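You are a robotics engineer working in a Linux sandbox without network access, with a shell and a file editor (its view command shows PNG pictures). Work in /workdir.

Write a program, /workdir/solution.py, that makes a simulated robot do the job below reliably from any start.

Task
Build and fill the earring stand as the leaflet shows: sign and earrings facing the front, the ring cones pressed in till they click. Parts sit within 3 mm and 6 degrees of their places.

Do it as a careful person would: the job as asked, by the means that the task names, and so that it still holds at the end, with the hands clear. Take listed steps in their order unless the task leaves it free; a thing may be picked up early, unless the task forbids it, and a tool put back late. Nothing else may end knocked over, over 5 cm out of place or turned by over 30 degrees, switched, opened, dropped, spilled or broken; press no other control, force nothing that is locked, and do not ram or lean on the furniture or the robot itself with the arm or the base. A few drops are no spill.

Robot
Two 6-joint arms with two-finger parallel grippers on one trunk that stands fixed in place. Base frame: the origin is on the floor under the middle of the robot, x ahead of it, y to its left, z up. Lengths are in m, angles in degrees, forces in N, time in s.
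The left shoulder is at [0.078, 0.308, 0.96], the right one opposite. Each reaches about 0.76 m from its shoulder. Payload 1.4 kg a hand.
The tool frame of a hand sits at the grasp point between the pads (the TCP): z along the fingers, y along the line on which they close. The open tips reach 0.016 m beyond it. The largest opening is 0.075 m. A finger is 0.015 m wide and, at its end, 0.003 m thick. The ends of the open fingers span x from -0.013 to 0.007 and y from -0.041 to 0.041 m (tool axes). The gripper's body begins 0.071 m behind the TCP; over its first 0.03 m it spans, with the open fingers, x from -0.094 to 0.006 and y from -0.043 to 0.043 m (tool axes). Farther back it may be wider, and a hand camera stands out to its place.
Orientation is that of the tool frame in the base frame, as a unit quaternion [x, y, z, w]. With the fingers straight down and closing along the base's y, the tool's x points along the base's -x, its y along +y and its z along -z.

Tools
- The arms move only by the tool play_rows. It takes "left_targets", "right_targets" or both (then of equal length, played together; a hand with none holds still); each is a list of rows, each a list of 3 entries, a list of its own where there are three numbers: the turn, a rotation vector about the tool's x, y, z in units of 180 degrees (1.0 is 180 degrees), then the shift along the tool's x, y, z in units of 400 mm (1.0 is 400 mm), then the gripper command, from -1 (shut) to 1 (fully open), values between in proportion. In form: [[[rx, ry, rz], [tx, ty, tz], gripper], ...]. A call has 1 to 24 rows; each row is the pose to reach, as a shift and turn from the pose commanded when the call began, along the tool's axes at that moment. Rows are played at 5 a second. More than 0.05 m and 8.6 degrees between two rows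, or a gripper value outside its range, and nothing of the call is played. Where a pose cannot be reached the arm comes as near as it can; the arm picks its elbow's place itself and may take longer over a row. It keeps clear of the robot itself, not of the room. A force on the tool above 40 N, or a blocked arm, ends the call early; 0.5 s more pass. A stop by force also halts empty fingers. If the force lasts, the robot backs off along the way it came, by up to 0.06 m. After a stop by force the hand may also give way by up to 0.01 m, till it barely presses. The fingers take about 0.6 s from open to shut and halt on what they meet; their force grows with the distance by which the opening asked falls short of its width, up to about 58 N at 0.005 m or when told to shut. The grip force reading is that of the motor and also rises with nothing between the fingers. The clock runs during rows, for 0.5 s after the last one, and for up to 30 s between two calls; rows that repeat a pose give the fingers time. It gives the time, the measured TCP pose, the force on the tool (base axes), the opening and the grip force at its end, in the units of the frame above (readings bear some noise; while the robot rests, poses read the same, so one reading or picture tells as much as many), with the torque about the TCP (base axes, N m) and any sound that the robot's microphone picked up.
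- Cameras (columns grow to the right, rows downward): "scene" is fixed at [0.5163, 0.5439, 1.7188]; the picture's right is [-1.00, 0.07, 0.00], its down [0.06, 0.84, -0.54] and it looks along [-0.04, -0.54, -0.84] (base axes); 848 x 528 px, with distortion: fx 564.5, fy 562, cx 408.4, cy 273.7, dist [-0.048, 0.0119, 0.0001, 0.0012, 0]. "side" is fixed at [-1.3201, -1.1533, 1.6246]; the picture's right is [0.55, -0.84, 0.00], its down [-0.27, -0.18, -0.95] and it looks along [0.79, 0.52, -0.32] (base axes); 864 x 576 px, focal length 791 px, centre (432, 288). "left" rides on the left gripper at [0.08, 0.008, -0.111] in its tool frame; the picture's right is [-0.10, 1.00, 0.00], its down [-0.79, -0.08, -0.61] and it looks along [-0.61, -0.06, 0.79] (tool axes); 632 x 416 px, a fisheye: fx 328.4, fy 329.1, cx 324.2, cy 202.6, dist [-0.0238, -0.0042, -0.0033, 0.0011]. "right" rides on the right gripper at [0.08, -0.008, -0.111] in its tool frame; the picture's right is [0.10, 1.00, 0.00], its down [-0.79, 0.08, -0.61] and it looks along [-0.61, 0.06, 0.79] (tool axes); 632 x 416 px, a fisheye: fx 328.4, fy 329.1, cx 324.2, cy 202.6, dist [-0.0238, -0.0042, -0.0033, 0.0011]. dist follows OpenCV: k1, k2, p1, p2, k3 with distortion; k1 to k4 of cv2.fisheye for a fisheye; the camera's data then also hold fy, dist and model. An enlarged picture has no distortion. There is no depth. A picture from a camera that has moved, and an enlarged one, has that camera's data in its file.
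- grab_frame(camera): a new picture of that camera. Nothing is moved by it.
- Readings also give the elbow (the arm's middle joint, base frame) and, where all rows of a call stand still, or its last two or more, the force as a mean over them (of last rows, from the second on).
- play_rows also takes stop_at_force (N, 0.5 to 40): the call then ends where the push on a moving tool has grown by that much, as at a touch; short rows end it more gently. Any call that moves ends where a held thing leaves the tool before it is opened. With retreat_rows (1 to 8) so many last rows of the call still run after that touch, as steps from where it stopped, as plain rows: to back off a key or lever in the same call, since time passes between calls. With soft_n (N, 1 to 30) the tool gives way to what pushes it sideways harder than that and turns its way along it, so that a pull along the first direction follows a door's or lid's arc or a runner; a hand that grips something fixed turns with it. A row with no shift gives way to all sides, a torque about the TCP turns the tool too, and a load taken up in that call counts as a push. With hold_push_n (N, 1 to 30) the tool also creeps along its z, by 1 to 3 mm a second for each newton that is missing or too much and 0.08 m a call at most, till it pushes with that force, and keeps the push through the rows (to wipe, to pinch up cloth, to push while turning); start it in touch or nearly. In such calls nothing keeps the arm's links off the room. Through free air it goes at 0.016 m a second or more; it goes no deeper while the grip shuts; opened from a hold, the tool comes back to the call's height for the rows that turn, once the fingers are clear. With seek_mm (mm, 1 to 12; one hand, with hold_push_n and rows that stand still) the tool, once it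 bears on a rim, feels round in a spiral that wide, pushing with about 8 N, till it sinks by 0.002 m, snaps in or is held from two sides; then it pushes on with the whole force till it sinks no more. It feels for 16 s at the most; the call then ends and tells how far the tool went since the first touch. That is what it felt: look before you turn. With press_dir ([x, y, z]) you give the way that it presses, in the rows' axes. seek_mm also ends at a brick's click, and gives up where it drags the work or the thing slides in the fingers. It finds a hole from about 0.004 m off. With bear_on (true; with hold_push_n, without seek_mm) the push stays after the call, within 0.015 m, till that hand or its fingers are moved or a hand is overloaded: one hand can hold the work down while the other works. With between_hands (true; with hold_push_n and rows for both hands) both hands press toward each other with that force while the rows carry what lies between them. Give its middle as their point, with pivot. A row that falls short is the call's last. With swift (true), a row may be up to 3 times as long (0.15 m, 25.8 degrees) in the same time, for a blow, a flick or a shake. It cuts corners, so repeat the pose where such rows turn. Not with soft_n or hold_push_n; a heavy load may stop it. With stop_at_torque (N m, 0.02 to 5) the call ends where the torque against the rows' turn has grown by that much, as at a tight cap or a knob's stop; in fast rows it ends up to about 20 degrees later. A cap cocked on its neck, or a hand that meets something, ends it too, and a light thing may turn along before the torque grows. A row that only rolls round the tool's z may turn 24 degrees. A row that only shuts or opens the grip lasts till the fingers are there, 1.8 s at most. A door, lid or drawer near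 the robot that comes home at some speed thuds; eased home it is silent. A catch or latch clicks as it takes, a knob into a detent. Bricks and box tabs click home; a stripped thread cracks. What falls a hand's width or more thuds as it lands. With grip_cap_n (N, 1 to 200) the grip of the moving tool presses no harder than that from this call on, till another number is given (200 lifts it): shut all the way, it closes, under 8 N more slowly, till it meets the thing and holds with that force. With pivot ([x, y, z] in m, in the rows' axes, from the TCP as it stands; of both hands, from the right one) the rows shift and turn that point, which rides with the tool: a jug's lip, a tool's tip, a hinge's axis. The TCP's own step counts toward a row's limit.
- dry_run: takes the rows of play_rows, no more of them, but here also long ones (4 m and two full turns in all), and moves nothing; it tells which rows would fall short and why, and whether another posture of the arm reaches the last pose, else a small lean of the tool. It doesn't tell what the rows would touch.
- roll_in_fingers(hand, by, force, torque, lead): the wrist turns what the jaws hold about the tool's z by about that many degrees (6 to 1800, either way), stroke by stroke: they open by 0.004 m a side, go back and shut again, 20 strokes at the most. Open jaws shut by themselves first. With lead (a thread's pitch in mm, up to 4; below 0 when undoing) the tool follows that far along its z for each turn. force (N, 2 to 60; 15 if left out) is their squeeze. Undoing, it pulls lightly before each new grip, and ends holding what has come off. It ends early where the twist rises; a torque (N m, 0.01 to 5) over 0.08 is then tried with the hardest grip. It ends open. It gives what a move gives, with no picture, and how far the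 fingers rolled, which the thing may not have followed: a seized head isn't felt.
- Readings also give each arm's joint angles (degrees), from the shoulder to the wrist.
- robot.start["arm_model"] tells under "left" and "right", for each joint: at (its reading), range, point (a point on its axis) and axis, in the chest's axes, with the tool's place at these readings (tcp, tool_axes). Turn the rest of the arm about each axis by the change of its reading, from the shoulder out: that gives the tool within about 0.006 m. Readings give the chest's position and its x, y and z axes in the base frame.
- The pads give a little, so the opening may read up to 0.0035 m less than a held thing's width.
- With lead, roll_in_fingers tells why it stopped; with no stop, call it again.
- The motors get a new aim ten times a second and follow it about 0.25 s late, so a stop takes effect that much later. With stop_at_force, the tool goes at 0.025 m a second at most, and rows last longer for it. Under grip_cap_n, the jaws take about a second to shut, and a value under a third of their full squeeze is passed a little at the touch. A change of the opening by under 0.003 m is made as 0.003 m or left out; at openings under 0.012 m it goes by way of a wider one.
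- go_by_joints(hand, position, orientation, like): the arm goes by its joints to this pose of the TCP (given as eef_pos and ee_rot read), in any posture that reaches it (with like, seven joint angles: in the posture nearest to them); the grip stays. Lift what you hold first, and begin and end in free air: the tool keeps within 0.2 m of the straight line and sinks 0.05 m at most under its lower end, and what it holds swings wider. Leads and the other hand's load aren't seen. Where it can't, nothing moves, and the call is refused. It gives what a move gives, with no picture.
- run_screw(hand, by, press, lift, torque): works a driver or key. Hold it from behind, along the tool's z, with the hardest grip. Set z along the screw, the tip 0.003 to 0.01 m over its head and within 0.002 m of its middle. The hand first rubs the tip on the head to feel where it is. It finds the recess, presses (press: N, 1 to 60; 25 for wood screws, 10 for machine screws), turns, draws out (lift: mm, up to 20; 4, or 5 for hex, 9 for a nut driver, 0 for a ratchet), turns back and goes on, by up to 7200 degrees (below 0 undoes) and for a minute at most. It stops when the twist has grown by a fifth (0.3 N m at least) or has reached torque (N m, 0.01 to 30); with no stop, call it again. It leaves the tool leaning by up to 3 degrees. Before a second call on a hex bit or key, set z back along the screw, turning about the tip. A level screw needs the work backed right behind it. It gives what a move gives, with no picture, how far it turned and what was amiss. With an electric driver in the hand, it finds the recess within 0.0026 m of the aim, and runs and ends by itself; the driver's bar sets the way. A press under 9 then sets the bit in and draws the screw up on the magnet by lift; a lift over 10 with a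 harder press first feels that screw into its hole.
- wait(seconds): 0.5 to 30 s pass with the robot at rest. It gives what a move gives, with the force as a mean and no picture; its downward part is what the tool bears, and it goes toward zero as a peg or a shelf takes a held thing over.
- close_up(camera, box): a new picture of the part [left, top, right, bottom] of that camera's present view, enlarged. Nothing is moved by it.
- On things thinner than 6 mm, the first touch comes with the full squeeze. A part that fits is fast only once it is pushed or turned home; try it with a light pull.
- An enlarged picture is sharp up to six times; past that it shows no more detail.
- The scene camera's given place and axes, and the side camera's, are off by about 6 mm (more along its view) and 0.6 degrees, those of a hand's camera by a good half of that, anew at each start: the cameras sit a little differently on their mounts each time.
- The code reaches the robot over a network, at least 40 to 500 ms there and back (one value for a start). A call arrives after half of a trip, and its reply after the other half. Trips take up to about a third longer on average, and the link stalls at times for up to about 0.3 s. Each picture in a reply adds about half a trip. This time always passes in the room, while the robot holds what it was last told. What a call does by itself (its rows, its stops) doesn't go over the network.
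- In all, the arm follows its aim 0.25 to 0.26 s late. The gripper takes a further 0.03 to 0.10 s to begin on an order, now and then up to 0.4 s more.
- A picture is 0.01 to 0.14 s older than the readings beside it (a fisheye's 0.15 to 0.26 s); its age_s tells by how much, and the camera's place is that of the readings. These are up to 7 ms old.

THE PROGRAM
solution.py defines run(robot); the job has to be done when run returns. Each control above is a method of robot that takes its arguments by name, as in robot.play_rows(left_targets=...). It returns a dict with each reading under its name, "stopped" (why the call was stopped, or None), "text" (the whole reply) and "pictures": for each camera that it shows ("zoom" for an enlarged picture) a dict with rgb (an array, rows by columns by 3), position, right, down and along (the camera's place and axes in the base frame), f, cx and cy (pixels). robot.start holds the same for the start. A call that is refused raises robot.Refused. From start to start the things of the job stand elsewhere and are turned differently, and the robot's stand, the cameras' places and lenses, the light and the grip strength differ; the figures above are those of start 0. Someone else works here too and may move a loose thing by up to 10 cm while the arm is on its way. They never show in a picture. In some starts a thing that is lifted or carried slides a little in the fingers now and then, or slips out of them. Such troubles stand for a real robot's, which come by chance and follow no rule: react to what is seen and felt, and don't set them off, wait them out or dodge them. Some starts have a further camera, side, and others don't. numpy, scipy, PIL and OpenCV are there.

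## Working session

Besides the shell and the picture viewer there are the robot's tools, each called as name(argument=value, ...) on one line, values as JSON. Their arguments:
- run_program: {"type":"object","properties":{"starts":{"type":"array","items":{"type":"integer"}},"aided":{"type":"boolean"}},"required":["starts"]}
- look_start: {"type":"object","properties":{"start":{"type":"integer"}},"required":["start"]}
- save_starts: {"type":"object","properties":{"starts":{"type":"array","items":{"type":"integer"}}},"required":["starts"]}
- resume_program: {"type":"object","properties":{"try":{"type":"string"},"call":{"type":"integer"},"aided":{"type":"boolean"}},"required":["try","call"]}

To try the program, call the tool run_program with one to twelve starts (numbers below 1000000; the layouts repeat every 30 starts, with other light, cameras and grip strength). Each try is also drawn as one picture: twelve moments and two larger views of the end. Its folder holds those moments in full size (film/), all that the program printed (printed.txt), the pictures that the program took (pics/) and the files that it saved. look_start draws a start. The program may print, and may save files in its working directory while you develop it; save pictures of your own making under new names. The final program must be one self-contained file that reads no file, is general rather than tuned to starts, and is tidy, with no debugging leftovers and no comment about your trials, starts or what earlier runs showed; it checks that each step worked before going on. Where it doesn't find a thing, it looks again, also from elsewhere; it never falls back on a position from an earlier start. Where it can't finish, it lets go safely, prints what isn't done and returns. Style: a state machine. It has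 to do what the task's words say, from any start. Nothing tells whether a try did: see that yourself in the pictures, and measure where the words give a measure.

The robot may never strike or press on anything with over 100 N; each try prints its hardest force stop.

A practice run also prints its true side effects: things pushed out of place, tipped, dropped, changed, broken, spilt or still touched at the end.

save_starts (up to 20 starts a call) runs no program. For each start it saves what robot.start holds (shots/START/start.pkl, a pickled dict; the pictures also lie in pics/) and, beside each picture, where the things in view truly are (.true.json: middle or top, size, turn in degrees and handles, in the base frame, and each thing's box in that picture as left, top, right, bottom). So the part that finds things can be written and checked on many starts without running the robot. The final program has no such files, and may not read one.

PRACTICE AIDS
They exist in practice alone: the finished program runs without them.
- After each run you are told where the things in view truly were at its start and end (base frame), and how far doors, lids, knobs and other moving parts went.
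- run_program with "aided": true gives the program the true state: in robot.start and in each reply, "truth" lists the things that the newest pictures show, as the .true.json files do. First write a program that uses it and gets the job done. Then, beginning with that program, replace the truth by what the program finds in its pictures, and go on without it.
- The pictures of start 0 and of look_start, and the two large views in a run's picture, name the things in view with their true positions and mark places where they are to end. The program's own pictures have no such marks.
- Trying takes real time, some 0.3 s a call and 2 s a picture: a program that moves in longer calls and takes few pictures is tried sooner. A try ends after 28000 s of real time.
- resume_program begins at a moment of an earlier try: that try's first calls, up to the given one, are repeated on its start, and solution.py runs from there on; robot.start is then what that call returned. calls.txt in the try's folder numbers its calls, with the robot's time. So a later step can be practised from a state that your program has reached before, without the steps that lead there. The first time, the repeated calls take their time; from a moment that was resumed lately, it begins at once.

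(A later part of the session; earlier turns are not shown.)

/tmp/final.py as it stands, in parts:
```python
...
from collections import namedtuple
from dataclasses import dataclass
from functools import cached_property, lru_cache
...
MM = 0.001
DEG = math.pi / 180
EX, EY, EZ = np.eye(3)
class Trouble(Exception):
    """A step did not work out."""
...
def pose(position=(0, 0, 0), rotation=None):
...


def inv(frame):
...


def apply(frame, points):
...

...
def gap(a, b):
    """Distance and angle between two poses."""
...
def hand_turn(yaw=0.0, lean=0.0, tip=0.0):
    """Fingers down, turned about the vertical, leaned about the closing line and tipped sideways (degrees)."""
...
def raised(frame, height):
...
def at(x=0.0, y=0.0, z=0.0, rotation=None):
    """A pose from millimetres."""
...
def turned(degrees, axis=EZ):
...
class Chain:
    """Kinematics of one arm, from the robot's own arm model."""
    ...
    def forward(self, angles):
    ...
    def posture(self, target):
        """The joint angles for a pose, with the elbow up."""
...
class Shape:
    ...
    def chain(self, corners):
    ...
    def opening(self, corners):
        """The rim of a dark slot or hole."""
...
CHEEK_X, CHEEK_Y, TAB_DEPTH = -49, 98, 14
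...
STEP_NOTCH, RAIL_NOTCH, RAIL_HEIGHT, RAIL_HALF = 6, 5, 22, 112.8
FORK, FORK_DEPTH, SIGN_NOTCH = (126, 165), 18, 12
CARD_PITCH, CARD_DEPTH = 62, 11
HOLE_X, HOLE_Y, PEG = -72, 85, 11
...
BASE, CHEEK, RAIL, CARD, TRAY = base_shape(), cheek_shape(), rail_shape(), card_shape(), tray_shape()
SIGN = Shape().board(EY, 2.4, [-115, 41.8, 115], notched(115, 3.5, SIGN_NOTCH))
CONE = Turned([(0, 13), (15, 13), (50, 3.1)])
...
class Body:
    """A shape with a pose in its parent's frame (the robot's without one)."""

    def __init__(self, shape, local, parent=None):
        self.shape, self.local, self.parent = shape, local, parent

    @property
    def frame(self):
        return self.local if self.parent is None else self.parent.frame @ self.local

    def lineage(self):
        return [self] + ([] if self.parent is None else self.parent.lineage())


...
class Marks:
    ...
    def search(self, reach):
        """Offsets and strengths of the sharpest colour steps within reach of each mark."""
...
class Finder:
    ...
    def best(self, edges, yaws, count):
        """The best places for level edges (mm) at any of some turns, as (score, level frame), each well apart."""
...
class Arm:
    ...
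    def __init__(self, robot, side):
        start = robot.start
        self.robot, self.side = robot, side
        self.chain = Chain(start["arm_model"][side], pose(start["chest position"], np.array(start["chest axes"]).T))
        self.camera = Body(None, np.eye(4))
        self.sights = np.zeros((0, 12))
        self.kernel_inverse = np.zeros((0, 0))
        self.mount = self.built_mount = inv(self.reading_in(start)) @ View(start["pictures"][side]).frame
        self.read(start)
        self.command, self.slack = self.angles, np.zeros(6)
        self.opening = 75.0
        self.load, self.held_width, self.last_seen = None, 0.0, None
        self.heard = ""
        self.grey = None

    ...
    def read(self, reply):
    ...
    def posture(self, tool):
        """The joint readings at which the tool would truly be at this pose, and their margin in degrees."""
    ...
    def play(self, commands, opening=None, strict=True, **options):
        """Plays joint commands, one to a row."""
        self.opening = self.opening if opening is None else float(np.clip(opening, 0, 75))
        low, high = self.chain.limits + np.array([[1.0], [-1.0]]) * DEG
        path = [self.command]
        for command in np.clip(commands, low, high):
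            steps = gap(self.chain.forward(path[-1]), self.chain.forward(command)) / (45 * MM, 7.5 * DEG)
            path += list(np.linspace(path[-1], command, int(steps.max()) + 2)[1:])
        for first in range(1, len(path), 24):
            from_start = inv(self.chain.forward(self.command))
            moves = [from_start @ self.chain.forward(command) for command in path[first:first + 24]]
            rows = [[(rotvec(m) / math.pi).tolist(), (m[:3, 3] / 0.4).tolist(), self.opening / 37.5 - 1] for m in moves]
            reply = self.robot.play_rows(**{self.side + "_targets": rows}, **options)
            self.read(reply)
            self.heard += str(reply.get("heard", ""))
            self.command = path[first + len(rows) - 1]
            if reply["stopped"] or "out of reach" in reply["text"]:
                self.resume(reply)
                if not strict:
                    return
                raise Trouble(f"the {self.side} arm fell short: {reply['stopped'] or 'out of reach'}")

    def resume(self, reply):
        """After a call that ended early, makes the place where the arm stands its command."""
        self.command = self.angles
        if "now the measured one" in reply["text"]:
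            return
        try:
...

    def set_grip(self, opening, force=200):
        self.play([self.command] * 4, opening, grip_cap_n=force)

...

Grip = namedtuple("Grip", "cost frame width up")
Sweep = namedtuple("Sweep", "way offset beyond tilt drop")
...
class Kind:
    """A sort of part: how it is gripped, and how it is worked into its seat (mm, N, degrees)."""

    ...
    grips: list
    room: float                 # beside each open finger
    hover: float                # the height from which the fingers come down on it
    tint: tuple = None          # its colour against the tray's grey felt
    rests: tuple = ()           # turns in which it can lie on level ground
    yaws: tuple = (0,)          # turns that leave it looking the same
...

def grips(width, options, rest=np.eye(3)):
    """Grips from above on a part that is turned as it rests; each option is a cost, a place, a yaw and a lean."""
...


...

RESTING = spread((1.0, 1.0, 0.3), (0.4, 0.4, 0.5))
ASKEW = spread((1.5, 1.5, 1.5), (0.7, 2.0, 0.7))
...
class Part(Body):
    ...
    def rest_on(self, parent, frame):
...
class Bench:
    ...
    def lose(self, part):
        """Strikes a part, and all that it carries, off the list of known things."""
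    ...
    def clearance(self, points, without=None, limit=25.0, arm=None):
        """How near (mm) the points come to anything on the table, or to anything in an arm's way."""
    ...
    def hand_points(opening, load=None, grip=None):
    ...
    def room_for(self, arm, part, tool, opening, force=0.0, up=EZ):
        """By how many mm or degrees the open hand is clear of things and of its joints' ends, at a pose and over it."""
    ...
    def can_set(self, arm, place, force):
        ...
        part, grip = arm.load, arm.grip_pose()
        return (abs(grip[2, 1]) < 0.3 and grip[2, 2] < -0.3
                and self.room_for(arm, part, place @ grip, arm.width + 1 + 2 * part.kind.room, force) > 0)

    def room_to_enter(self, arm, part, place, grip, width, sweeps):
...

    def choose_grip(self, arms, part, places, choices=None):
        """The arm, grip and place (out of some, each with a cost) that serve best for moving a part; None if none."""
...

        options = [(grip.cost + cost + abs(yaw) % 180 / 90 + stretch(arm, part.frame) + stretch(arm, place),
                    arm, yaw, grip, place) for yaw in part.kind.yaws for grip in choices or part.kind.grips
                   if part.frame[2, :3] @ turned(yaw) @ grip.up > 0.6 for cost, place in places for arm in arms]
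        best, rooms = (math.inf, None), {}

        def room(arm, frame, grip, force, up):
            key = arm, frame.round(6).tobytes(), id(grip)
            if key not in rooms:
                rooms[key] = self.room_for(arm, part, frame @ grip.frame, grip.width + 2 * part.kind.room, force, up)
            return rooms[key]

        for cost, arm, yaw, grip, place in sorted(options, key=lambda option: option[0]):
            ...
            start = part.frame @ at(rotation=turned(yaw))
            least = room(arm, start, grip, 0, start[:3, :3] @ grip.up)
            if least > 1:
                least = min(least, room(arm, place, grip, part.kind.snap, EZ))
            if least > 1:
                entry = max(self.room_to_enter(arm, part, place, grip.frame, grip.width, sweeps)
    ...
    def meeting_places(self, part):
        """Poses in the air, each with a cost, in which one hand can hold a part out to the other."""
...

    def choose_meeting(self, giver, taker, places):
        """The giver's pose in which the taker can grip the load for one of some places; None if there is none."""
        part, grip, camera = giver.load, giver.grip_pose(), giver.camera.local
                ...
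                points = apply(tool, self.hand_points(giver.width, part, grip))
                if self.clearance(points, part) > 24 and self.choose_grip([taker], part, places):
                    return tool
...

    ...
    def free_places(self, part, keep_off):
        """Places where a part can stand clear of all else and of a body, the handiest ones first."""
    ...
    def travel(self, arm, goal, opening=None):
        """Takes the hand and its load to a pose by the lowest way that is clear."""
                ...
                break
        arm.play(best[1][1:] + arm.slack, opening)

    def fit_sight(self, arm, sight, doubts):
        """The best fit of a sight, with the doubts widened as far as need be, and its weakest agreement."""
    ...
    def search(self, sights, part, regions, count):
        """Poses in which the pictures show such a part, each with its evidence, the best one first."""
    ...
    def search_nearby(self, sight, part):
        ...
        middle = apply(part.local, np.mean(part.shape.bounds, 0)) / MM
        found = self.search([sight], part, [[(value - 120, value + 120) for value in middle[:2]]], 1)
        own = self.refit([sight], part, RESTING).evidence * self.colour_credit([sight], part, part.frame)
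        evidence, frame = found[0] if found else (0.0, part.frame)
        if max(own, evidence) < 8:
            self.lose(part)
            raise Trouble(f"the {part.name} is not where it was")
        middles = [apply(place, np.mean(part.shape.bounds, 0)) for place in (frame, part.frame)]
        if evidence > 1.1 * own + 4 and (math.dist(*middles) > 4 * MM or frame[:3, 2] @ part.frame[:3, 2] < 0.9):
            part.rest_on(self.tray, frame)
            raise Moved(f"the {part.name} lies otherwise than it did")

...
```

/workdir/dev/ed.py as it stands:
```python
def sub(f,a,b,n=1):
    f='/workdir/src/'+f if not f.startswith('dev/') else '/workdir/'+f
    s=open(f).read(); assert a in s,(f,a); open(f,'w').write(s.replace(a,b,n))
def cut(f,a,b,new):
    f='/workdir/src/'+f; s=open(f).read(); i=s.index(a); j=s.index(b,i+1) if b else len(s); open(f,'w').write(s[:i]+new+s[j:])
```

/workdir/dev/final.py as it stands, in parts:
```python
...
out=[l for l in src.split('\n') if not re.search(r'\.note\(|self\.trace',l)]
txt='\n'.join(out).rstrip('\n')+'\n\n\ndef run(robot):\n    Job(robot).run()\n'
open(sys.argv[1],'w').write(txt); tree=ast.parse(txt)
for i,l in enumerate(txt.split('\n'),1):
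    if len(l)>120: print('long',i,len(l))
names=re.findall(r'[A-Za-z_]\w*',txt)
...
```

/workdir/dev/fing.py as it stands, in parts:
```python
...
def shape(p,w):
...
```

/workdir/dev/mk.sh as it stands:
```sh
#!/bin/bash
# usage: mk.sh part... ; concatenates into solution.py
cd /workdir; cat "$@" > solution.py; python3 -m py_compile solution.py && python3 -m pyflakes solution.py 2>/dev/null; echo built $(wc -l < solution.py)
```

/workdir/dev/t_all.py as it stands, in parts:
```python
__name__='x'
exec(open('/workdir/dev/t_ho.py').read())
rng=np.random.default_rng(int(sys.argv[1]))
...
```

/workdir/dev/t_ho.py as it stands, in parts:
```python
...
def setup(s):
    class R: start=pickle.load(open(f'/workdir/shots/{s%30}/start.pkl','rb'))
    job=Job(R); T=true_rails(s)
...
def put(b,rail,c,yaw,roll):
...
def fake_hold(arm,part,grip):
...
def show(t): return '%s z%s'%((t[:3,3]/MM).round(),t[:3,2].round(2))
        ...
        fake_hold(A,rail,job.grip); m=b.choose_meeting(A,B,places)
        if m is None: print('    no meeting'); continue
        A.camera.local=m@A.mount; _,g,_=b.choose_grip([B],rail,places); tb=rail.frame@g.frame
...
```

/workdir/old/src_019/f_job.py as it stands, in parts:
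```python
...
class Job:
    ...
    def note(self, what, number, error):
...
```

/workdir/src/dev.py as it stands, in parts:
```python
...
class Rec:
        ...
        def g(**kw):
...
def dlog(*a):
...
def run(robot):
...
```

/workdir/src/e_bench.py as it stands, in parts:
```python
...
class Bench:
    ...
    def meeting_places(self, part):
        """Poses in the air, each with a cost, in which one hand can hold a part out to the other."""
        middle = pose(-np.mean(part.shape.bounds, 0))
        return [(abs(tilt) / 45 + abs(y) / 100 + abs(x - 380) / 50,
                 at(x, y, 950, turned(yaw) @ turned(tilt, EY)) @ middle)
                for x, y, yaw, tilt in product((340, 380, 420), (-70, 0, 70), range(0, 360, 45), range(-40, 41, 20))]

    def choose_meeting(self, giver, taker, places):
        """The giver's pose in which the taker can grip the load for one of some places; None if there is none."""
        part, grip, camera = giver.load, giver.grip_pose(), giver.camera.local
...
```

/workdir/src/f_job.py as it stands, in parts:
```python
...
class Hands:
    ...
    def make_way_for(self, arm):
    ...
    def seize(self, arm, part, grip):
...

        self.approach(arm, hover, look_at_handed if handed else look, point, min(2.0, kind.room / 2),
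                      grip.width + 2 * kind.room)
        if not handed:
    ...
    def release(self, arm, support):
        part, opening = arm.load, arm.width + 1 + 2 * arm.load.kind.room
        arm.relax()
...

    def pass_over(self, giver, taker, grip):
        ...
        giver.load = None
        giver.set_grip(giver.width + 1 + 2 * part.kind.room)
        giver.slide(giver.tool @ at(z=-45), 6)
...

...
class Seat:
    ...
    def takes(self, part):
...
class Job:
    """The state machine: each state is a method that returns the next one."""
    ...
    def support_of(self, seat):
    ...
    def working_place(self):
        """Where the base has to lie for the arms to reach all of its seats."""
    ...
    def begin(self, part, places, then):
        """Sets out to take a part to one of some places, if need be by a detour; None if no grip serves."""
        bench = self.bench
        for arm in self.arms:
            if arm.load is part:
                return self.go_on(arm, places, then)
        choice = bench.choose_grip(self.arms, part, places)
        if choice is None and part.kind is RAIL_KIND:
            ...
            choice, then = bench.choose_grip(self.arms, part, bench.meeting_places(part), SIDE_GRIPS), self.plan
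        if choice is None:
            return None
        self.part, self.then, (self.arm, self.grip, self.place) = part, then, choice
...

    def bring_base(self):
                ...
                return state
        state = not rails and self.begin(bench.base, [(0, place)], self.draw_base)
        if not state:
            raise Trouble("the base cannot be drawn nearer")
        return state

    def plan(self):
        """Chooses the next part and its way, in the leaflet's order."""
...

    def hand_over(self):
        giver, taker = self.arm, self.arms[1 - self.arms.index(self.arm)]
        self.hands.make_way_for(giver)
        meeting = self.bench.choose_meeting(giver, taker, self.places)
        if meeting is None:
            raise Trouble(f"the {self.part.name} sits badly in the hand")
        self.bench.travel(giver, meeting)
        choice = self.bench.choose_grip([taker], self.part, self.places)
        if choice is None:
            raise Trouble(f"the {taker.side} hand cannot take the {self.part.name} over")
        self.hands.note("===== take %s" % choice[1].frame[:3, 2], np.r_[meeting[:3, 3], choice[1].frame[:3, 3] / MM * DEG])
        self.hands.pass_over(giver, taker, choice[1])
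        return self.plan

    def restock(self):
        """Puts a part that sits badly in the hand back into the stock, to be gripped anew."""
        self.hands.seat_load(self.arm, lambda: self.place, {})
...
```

```bash
cd /workdir; cat > /tmp/p.py <<'E'
exec(open('/workdir/dev/ed.py').read())
A='d_arm.py'; B='e_bench.py'; J='f_job.py'
sub(A,'''        self.command, self.slack = self.angles, np.zeros(6)
''','''        self.command, self.slack, self.astray = self.angles, np.zeros(6), False
''')
sub(A,'''                self.resume(reply)
                if not strict:''','''                self.command, self.astray = self.angles, True
                if "now the measured one" not in reply["text"]:
                    self.anchor()
                if not strict:''')
cut(A,'    def resume(','    def set_grip','''    def anchor(self):
        """A call that ends early leaves the robot's command in doubt; this gives it anew."""
        if self.astray:
            tool, joints = self.chain.forward(self.command), np.zeros(7)
            joints[Chain.JOINTS] = self.command / DEG
            with suppress(self.robot.Refused):
                self.read(self.robot.go_by_joints(hand=self.side, position=tool[:3, 3].tolist(), like=joints.tolist(),
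                                                  orientation=Rotation.from_matrix(tool[:3, :3]).as_quat().tolist()))
                self.astray = False

''')
sub('a_base.py','from dataclasses','from contextlib import suppress\nfrom dataclasses')
sub(B,'''        arm.play(best[1][1:] + arm.slack, opening)
''','''        arm.play(best[1][1:] + arm.slack, opening)
        arm.anchor()
''')
sub(B,'"cost frame width up")','"cost frame width room up")')
sub(B,'''    room: float                 # beside each open finger
    hover: float                # the height from which the fingers come down on it
''','''    hover: float                # the height from which the fingers come down on it
    spare_grips: list = ()      # grips that serve only to hold it out to the other hand
''')
sub(B,'''    @property
    def tactics(self):''','''    def opening(self, width):
        """How far the fingers open to let go."""
        return width + 2 * self.grips[0].room

    @property
    def tactics(self):''')
cut(B,'def grips(','RESTING = ','''def grips(width, room, options, rest=np.eye(3)):
    """Grips from above on a part that is turned as it rests, with so much room beside each open finger.

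    Each option is a cost, a place, a yaw and a lean."""
    return [Grip(cost, pose(rotation=rest.T) @ at(*place, hand_turn(yaw, lean)), width, room, rest[2])
            for cost, place, yaw, lean in options]


def rail_grips(room, places, heights, cost=0):
    return grips(16, room, [(cost + abs(lean - 20) / 10 + abs(y) / 15 + (z - 21) * 1.2, (0, y, z), yaw, lean)
                            for yaw, y, z, lean in product((-90, 90), places, heights, (5, 20, 30, 40))])


BASE_KIND = Kind(
    "base", BASE,
    grips(23.7, 1.7, [(abs(lean - 25) / 10, (-10, side * 113.15, 8), 0, lean)
                      for side in (-1, 1) for lean in (25, 35, 45)]),
    hover=16, rests=(turned(0),))
CHEEK_KIND = Kind(
    "cheek", CHEEK,
    grips(6, 9, [(abs(lean - 42) / 6 + abs(x - 64) / 10, (x, 0, 36), 0, lean)
                 for x in (56, 64, 72) for lean in (42, 50, 58)]),
    spare_grips=grips(6, 9, [(abs(lean) / 20, (127, 0, 138), 180, lean) for lean in (-20, 0, 20, 40)]),
    hover=40, depth=TAB_DEPTH, toe=(104, 0, -TAB_DEPTH), ends=((24, 0, 0), (104, 0, 0)), slack=6.5,
    sweeps=(Sweep(EY, 3, 0, 6, 6), Sweep(EX, 3.5, 0, 4, 6)))
RAIL_KIND = Kind(
    "rail", RAIL,
    rail_grips(6, (0, -20, 20, -40, 40), (21, 25, 28.5)) + rail_grips(2, (0, -40, 40), (28,), cost=20),
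    spare_grips=rail_grips(6, (-80, 80, -100, 100), (21, 25)) + grips(
        22, 6, [(abs(lean - 10) / 10 + abs(abs(y) - 70) / 15, (11, y, 12), yaw, lean)
                for y, yaw, lean in product((-55, -70, -82, 55, 70, 82), (-90, 90), (10, 25))], turned(90, EY)),
    hover=32, tint=(0.23, -0.19, -0.08), rests=(turned(0), turned(90, EY), turned(180, EY)), yaws=(0, 180),
    depth=STEP_NOTCH + RAIL_NOTCH, ends=((0, -CHEEK_Y, 0), (0, CHEEK_Y, 0)), slack=2.8, down=3.5,
    sweeps=(Sweep(-EX, 3, 0, 4, 6), Sweep(EY, 4, 9, 0, 5)))
SIGN_KIND = Kind(
    "sign", SIGN,
    grips(5, 8, [(abs(lean - 40) / 10 + 3 * (lean > 60) + abs(y - 45) / 15, (0, y, 36), -90, lean)
                 for y in (30, 45, 60, 75) for lean in (30, 40, 50, 56, 64)]),
    spare_grips=grips(5, 8, [(abs(lean - 40) / 10, (0, y, 33), 90, lean) for y in (-50, -70) for lean in (25, 40, 55)]),
    hover=36, depth=FORK_DEPTH + SIGN_NOTCH, ends=((0, -CHEEK_Y, 0), (0, CHEEK_Y, 0)), slack=5, down=3,
    sideways=2.3, sweeps=(Sweep(-EX, 3, 0, 7, 18), Sweep(EY, 4, 28, 0, 9)))
CARD_KIND = Kind(
    "card", CARD,
    grips(44, 4.5, [(abs(lean - 42) / 10 + (z - 35) / 4, (-4, 0, z), 0, lean)
                    for z in (35, 41, 47) for lean in (42, 50, 58)]),
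    hover=40, squeeze=15, depth=CARD_DEPTH, slack=5.5, ledge=4.3, down=1.5, sideways=1.5,
    sweeps=(Sweep(EX, 3.5, 0, 8, 6),), pivot=2)
CONE_KIND = Kind(
    "ring cone", CONE,
    grips(26, 5, [(abs(lean - 35) / 10 + abs(yaw) / 60, turned(yaw) @ (1 - lean / 5, 0, 20), yaw, lean)
                  for yaw in range(-75, 76, 15) for lean in (25, 32, 39, 46)]),
    hover=40, yaws=(0, 30, -30, 60, -60), depth=PEG, toe=(0, 0, -PEG), slack=4, down=3, sideways=2.5,
    sweeps=(Sweep(EY, 4, 0, 17, 4),), snap=22)

''')
sub(B,'''        return (abs(grip[2, 1]) < 0.3 and grip[2, 2] < -0.3
                and self.room_for(arm, part, place @ grip, arm.width + 1 + 2 * part.kind.room, force) > 0)
''','''        usual = any(gap(grip, other.frame)[0] < 32 * MM for other in part.kind.grips)
        return (usual and abs(grip[2, 1]) < 0.3 and grip[2, 2] < -0.3
                and self.room_for(arm, part, place @ grip, part.kind.opening(arm.width + 1), force) > 0)
''')
sub(B,'''        def room(arm, frame, grip, force, up):
            key = arm, frame.round(6).tobytes(), id(grip)
            if key not in rooms:
                rooms[key] = self.room_for(arm, part, frame @ grip.frame, grip.width + 2 * part.kind.room, force, up)
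            return rooms[key]
''','''        def room(arm, tool, opening, force, up):
            key = arm, tool.round(6).tobytes(), opening
            if key not in rooms:
                rooms[key] = self.room_for(arm, part, tool, opening, force, up)
            return rooms[key]
''')
sub(B,'''            least = room(arm, start, grip, 0, start[:3, :3] @ grip.up)
            if least > 1:
                least = min(least, room(arm, place, grip, part.kind.snap, EZ))
''','''            least = room(arm, start @ grip.frame, grip.width + 2 * grip.room, 0, start[:3, :3] @ grip.up)
            if least > 1:
                least = min(least, room(arm, place @ grip.frame, part.kind.opening(grip.width), part.kind.snap, EZ))
''')
sub(B,'''for grip in choices or part.kind.grips
''','''for grip in choices
''')
sub(B,'def choose_grip(self, arms, part, places, choices=None):','def choose_grip(self, arms, part, places, choices):')
sub(B,'''    def choose_meeting(self, giver, taker, places):
        """The giver's pose in which the taker can grip the load for one of some places; None if there is none."""''','''    def choose_meeting(self, giver, taker, places, choices):
        """The giver's pose in which the taker can grip the load for one of some places; None if there is none."""''')
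sub(B,'self.choose_grip([taker], part, places):','self.choose_grip([taker], part, places, choices):')
sub(B,'''        found = self.search([sight], part, [[(value - 120, value + 120) for value in middle[:2]]], 1)
''','''        found = self.search([sight], part, [[(value - 120, value + 120) for value in middle[:2]]], 1)
''')
sub(B,'''        if max(own, evidence) < 8:
            self.lose(part)
            raise Trouble(f"the {part.name} is not where it was")
        middles = [apply(place, np.mean(part.shape.bounds, 0)) for place in (frame, part.frame)]
        if evidence > 1.1 * own + 4 and (math.dist(*middles) > 4 * MM or frame[:3, 2] @ part.frame[:3, 2] < 0.9):
            part.rest_on(self.tray, frame)
''','''        shift = math.dist(*(apply(place, np.mean(part.shape.bounds, 0)) for place in (frame, part.frame))) / MM
        otherwise = evidence > 1.1 * own + 4 and (shift > 4 or frame[:3, 2] @ part.frame[:3, 2] < 0.9)
        if otherwise:
            part.rest_on(self.tray, frame)
        if max(own, evidence) < 8 or (otherwise and shift > 15):
            self.lose(part)
            raise Trouble(f"the {part.name} is not where it was")
        if otherwise:
''')
sub(J,'''point, min(2.0, kind.room / 2),
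                      grip.width + 2 * kind.room)''','''point, min(2.0, grip.room / 2),
                      grip.width + 2 * grip.room)''')
sub(J,'part, opening = arm.load, arm.width + 1 + 2 * arm.load.kind.room','part, opening = arm.load, arm.load.kind.opening(arm.width + 1)')
sub(J,'giver.set_grip(giver.width + 1 + 2 * part.kind.room)','giver.set_grip(part.kind.opening(giver.width + 1))')
cut(J,'        choice = bench.choose_grip(self.arms, part, places)','        if choice is None:\n            return None','''        choice = bench.choose_grip(self.arms, part, places, kind.grips)
        if choice is None and kind is RAIL_KIND:
            choice = bench.choose_grip(self.arms, part, bench.free_places(part, bench.base), kind.grips)
            then = self.park
        if choice is None:
            choice = bench.choose_grip(self.arms, part, bench.meeting_places(part), kind.spare_grips)
            then = self.plan
''')
sub(J,'''None if no grip serves."""
        bench = self.bench
''','''None if no grip serves."""
        bench, kind = self.bench, part.kind
''')
sub(J,'''        state = not rails and self.begin(bench.base, [(0, place)], self.draw_base)
        if not state:
''','''        state = not rails and self.begin(bench.base, [(0, place)], self.draw_base)
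        if not state:
            for rail in rails:
                bench.lose(rail)
''')
cut(J,'    def hand_over(self):','        self.hands.note("===== take','''    def hand_over(self):
        """The other hand takes the part: with a grip for its place if it can, else just to hold it out again."""
        bench, part = self.bench, self.part
        giver, taker = self.arm, self.arms[1 - self.arms.index(self.arm)]
        self.hands.make_way_for(giver)
        for wishes in ((self.places, part.kind.grips), (bench.meeting_places(part), part.kind.spare_grips)):
            meeting = bench.choose_meeting(giver, taker, *wishes)
            if meeting is not None:
                break
        else:
            raise Trouble(f"the {part.name} sits badly in the hand")
        bench.travel(giver, meeting)
        choice = bench.choose_grip([taker], part, *wishes)
        if choice is None:
            raise Trouble(f"the {taker.side} hand cannot take the {part.name} over")
''')
E
python3 /tmp/p.py; python3 dev/final.py /tmp/final.py
cat > dev/t_regrip.py <<'E'
# dry planning for a part that has turned in the fingers: kind layouts angles
__name__='x'
exec(open('/workdir/dev/t_ho.py').read())
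def goto(arm,tool): arm.angles=arm.posture(tool)[0]; arm.camera.local=tool@arm.mount
def home(arm): goto(arm,at(230, 470 if arm.side == "left" else -470, 1020, hand_turn(0, 10)))
for s in map(int,sys.argv[2].split(',')):
  for ang in map(float,sys.argv[3].split(',')):
    job,b,T=setup(s); b.base.rest_on(b.tray,job.working_place()); t=time.time(); out=[]
    for r,(c,yaw,_) in zip(b.rails,[((-157,330,11),-90,0),((-175,-300,11),-90,0),((-132,-300,11),-90,0)]): put(b,r,c,yaw,0)
    for c,col in zip(b.cards,['red','blue','green']*3): c.colour=col
    for a in job.arms: home(a)
    for seat in job.seats:
        part=[p for p in b.parts if seat.takes(p) and all(x.part is not p for x in job.seats)][0]
        if sys.argv[1] in seat.name: break
        part.rest_on(job.support_of(seat),job.support_of(seat).frame@seat.local); seat.part=part
    job.plan(); arm,part=job.arm,job.part; fake_hold(arm,part,job.grip); goto(arm,raised(arm.tool,40))
    down=-arm.tool[2,:3]*(1,0,1); part.local=inv(arm.mount)@at(*10*down,turned(ang,EY))@arm.mount@part.local
    try:
      for _ in range(4):
        st=job.plan(); out.append(st.__name__+job.arm.side[0])
        if st!=job.hand_over: break
        A=job.arm; B=job.arms[1-job.arms.index(A)]
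        for w in ((job.places,part.kind.grips),(b.meeting_places(part),part.kind.spare_grips)):
            m=b.choose_meeting(A,B,*w)
            if m is not None: break
        else: raise Trouble('no meeting')
        goto(A,m); _,g,_=b.choose_grip([B],part,*w); tb=part.frame@g.frame
        out.append('A %s B %s g%s m%.0f/%.0f clear %.0f'%(show(m),show(tb),(g.frame[:3,3]/MM).round(),A.posture(m)[1],B.posture(tb)[1],b.clearance(apply(tb,b.hand_points(g.width+2*g.room)),part,60,B)))
        fake_hold(B,part,g); A.load=None; home(A)
    except Trouble as e: out.append('!!! '+str(e))
    print(s,ang,' | '.join(out).replace('  ',' ').replace('  ',' '),'%.0fs'%(time.time()-t),flush=True)
E
(python3 dev/t_regrip.py "right cheek" 2 -54,-36,-18,18,36,54 > /tmp/o1 2>&1 &  python3 dev/t_regrip.py "sign" 2 -45,-27,27,45 > /tmp/o2 2>&1; wait); cat /tmp/o1 /tmp/o2
```

```text
used once: []
attrs never read: set()
unused in outline {'eye'}
2069 lines
Traceback (most recent call last):
  File "/workdir/dev/t_regrip.py", line 8, in <module>
    job,b,T=setup(s); b.base.rest_on(b.tray,job.working_place()); t=time.time(); out=[]
            ~~~~~^^^
  File "<string>", line 5, in setup
  File "<string>", line 321, in __init__
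AttributeError: type object 'R' has no attribute 'Refused'
Traceback (most recent call last):
  File "/workdir/dev/t_regrip.py", line 8, in <module>
    job,b,T=setup(s); b.base.rest_on(b.tray,job.working_place()); t=time.time(); out=[]
            ~~~~~^^^
  File "<string>", line 5, in setup
  File "<string>", line 321, in __init__
AttributeError: type object 'R' has no attribute 'Refused'
```

```bash
cd /workdir; sed -i "s/    class R: start=pickle/    class R: Refused=KeyError; start=pickle/" dev/t_ho.py; (python3 dev/t_regrip.py "right cheek" 2 -54,-36,-18,18,36,54 > /tmp/o1 2>&1 &  python3 dev/t_regrip.py "sign" 2 -45,-27,27,45 > /tmp/o2 2>&1; wait); cat /tmp/o1 /tmp/o2
```

```text
2 -54.0 hand_overl | !!! no meeting 5s
2 -36.0 restockl 0s
2 -18.0 fit_inl 0s
2 18.0 fit_inl 0s
2 36.0 hand_overl | A [380. 12. 919.] z[-0. -0.98 -0.21] B [ 380. -57. 1013.] z[ 0. 0.64 -0.77] g[127. 0. 138.] m23/13 clear 60 | hand_overr | A [287. -53. 989.] z[ 0.61 0.61 -0.5 ] B [359. 19. 918.] z[-0.26 -0.26 -0.93] g[56. 0. 36.] m25/11 clear 12 | fit_inl 5s
2 54.0 hand_overl | A [380. 25. 923.] z[-0. -0.97 -0.24] B [380. -75. 989.] z[ 0. 0.64 -0.77] g[127. 0. 138.] m22/14 clear 60 | hand_overr | A [281. -59. 961.] z[ 0.61 0.61 -0.5 ] B [366. 26. 929.] z[-0.22 -0.22 -0.95] g[56. 0. 36.] m27/10 clear 33 | fit_inl 7s
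2 -45.0 hand_overl | A [397. 37. 967.] z[ 0.31 -0.58 -0.75] B [325. -44. 959.] z[ 0.84 0.32 -0.44] g[ 0. -70. 33.] m20/25 clear 12 | hand_overr | A [328. -47. 961.] z[ 0.72 0.44 -0.54] B [398. 25. 964.] z[-0.27 -0.64 -0.72] g[ 0. 30. 36.] m24/5 clear 39 | fit_inl 7s
2 -27.0 hand_overl | A [365. 40. 968.] z[ 0.56 -0.48 -0.67] B [372. -70. 959.] z[ 0.49 0.64 -0.59] g[ 0. -70. 33.] m22/24 clear 6 | hand_overr | A [328. -47. 961.] z[ 0.64 0.27 -0.72] B [398. 25. 964.] z[-0.27 -0.64 -0.72] g[ 0. 30. 36.] m21/5 clear 14 | fit_inl 6s
2 27.0 hand_overl | A [380. -20. 974.] z[ 0. -0.99 -0.12] B [ 380. -140. 962.] z[-0. 0.64 -0.77] g[ 0. -70. 33.] m22/16 clear 60 | hand_overr | A [328. -47. 961.] z[ 0.64 0.27 -0.72] B [398. 25. 964.] z[-0.27 -0.64 -0.72] g[ 0. 30. 36.] m21/5 clear 14 | fit_inl 7s
2 45.0 hand_overl | !!! no meeting 2s
```

```bash
cd /workdir; cat > /tmp/p.py <<'E'
exec(open('/workdir/dev/ed.py').read())
B='e_bench.py'
cut(B,'''        middle = pose(-np.mean(part.shape.bounds, 0))
        return [(abs(tilt)''','    def choose_meeting','''        middle = pose(-np.mean(part.shape.bounds, 0))
        tilts = [(0, EY)] + list(product((-40, -20, 20, 40), (EX, EY)))
        return [(abs(tilt[0]) / 45 + abs(y) / 100 + abs(x - 380) / 50,
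                 at(x, y, 950, turned(yaw) @ turned(*tilt)) @ middle)
                for x, y, yaw, tilt in product((340, 380, 420), (-70, 0, 70), range(0, 360, 45), tilts)]

''')
E
python3 /tmp/p.py; (python3 dev/t_regrip.py "right cheek" 2,5 -54,-45,30,45 > /tmp/o1 2>&1 &  python3 dev/t_regrip.py "sign" 2 -45,-27,27,45 > /tmp/o2 2>&1;  python3 dev/t_regrip.py "top rail" 2 -45,-27,27,45 >> /tmp/o2 2>&1; wait); cat /tmp/o1 /tmp/o2 | sed -E 's/A \[[^]]*\] z\[[^]]*\] B \[[^]]*\] z\[[^]]*\]//g'; cat dev/e17.py | head -30; cat dev/t_hand2.py | head -5
```

```text
2 -54.0 hand_overl | !!! no meeting 6s
2 -45.0 hand_overl | !!! no meeting 6s
2 30.0 fit_inl 0s
2 45.0 hand_overl |  g[127. 0. 138.] m19/13 clear 60 | hand_overr |  g[56. 0. 36.] m25/11 clear 12 | fit_inl 8s
5 -54.0 fit_inr 0s
5 -45.0 fit_inr 0s
5 30.0 hand_overr |  g[127. 0. 138.] m19/13 clear 60 | hand_overl |  g[56. 0. 36.] m23/23 clear 12 | fit_inr 7s
5 45.0 hand_overr |  g[127. 0. 138.] m19/14 clear 60 | hand_overl |  g[56. 0. 36.] m20/24 clear 33 | fit_inr 11s
2 -45.0 hand_overl |  g[ 0. -70. 33.] m20/25 clear 12 | hand_overr |  g[ 0. 30. 36.] m24/5 clear 39 | fit_inl 9s
2 -27.0 hand_overl |  g[ 0. -70. 33.] m22/24 clear 6 | hand_overr |  g[ 0. 30. 36.] m21/5 clear 14 | fit_inl 9s
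2 27.0 hand_overl |  g[ 0. -70. 33.] m22/16 clear 60 | hand_overr |  g[ 0. 30. 36.] m21/5 clear 14 | fit_inl 9s
2 45.0 hand_overl |  g[ 0. -50. 33.] m18/19 clear 60 | hand_overr |  g[ 0. 45. 36.] m24/25 clear 39 | fit_inl 9s
2 -45.0 parkl 0s
2 -27.0 fit_inl 0s
2 27.0 fit_inl 0s
2 45.0 parkl 1s
Job.PATIENCE=5
CONE_KIND.grips=[g for g in CONE_KIND.grips if abs(g.frame[0,1])>0.45 and g.frame[2,2]>-0.87]
DONE={}
_seat_load=Hands.seat_load
def seat_load(self,arm,seat,doubts):
    part=arm.load; kind=part.kind
    if kind is CONE_KIND and doubts:
        g=arm.grip_pose(); a=g[:3,2]*[1,1,0]; a/=np.linalg.norm(a); c=np.cross(EZ,a)
        VAR=[('A',EX,5,9),('B',c,4,17),('C',-c,4,17),('D',-a,4,17),('E',a,4,17)]
        if part not in DONE: k=int(abs(part.frame[0,3])*1e5)%5; DONE[part]=[[(k+i)%5 for i in range(5)],[(k+2*i+1)%5 for i in range(5)]]
        while DONE[part]:
            todo=DONE[part][0]
            while todo:
                name,way,off,tilt=VAR[todo.pop(0)]; sweeps=(Sweep(way,off,0,tilt,4),)
                room=self.bench.room_to_enter(part,seat(),arm.grip_pose(),arm.width,sweeps)
                margin=arm.posture(seat()@kind.staged(kind.offset(sweeps),sweeps)@arm.grip_pose())[1]
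                if room<2 or margin<2: dlog('VARIANT',name,'skipped',round(room),round(margin)); continue
                before=arm.grip_pose()
                ok=self.insert(arm,seat,doubts,sweeps)
                dlog('VARIANT',name,ok,arm.side,way.round(2),round(room),round(margin),(rotvec(inv(before)@arm.grip_pose())/DEG).round(1),true_near(part))
                if 'snap' in arm.heard: DONE[part]=[]; return
                for z in (0,6,kind.depth+8): arm.push(raised(seat(),z),arm.grip_pose()[:3,3],2.5*EZ,4)
            DONE[part].pop(0)
            if DONE[part]: raise Trouble('TEST regrip')
    _seat_load(self,arm,seat,doubts)
Hands.seat_load=seat_load
def experiment(robot):
    job=Job(robot); job.seats=[s for s in job.seats if s.kind in (CHEEK_KIND,CONE_KIND)]; job.inspect=job.finish
    job.run(); dlog('END',[s.name for s in job.seats if not s.part])
exec(open('/workdir/dev/sv.py').read())
Bench.note=lambda s,w,v,body,fit: print('  ',w,'%.0f'%v,(body.frame[:3,3]/MM).round(),(rotvec(body.frame)/DEG).round(),fit and '%.2f/%d ev %.0f'%(*fit.agreement(),fit.evidence))
class A:
    tool=property(lambda s: s.camera.local@inv(s.mount))
    def grip_pose(s): return inv(s.mount@s.load.local)
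```

```bash
cd /workdir; cat > dev/e18.py <<'E'
Job.PATIENCE=5
FORCED=set()
def forced(job):
    b=job.bench; p=job.part
    return job.then==job.fit_in and p not in FORCED and p.kind in (CHEEK_KIND,SIGN_KIND)
_fetch=Job.fetch
def fetch(self):
    st=_fetch(self)
    if forced(self):
        FORCED.add(self.part); self.places=[]; return self.hand_over      # no places: only the spare grips serve
    return st
Job.fetch=fetch
_begin=Job.begin; N=[0]
def begin(self,part,places,then):
    if part.kind is RAIL_KIND and not any(a.load for a in self.arms) and abs(part.frame[2,2])>.9 and N[0]<3:
        all_=RAIL_KIND.grips; cg=self.bench.choose_grip; N[0]+=1
        pick=(lambda gs:[g for g in gs if g.room==2]) if N[0]!=2 else (lambda gs:[g for g in gs if abs(g.frame[1,3])>.09])
        self.bench.choose_grip=lambda arms,p,pl,ch: cg(arms,p,pl,pick(ch))
        try: st=_begin(self,part,places,then)
        finally: del self.bench.choose_grip
        if st: return st
    return _begin(self,part,places,then)
Job.begin=begin
def experiment(robot):
    job=Job(robot)
    if abs(robot.start['left_eef_pos'][0]*1e4-round(robot.start['left_eef_pos'][0]*1e4))<1:
        job.seats=[s for s in job.seats if s.kind in (CHEEK_KIND,SIGN_KIND) or s.name in('top rail','middle rail')]; job.inspect=job.finish
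    job.run(); dlog('END',[s.name for s in job.seats if not s.part])
E
dev/mk.sh $(cat dev/core) src/dev.py dev/e18.py
```

```text
built 2188
```

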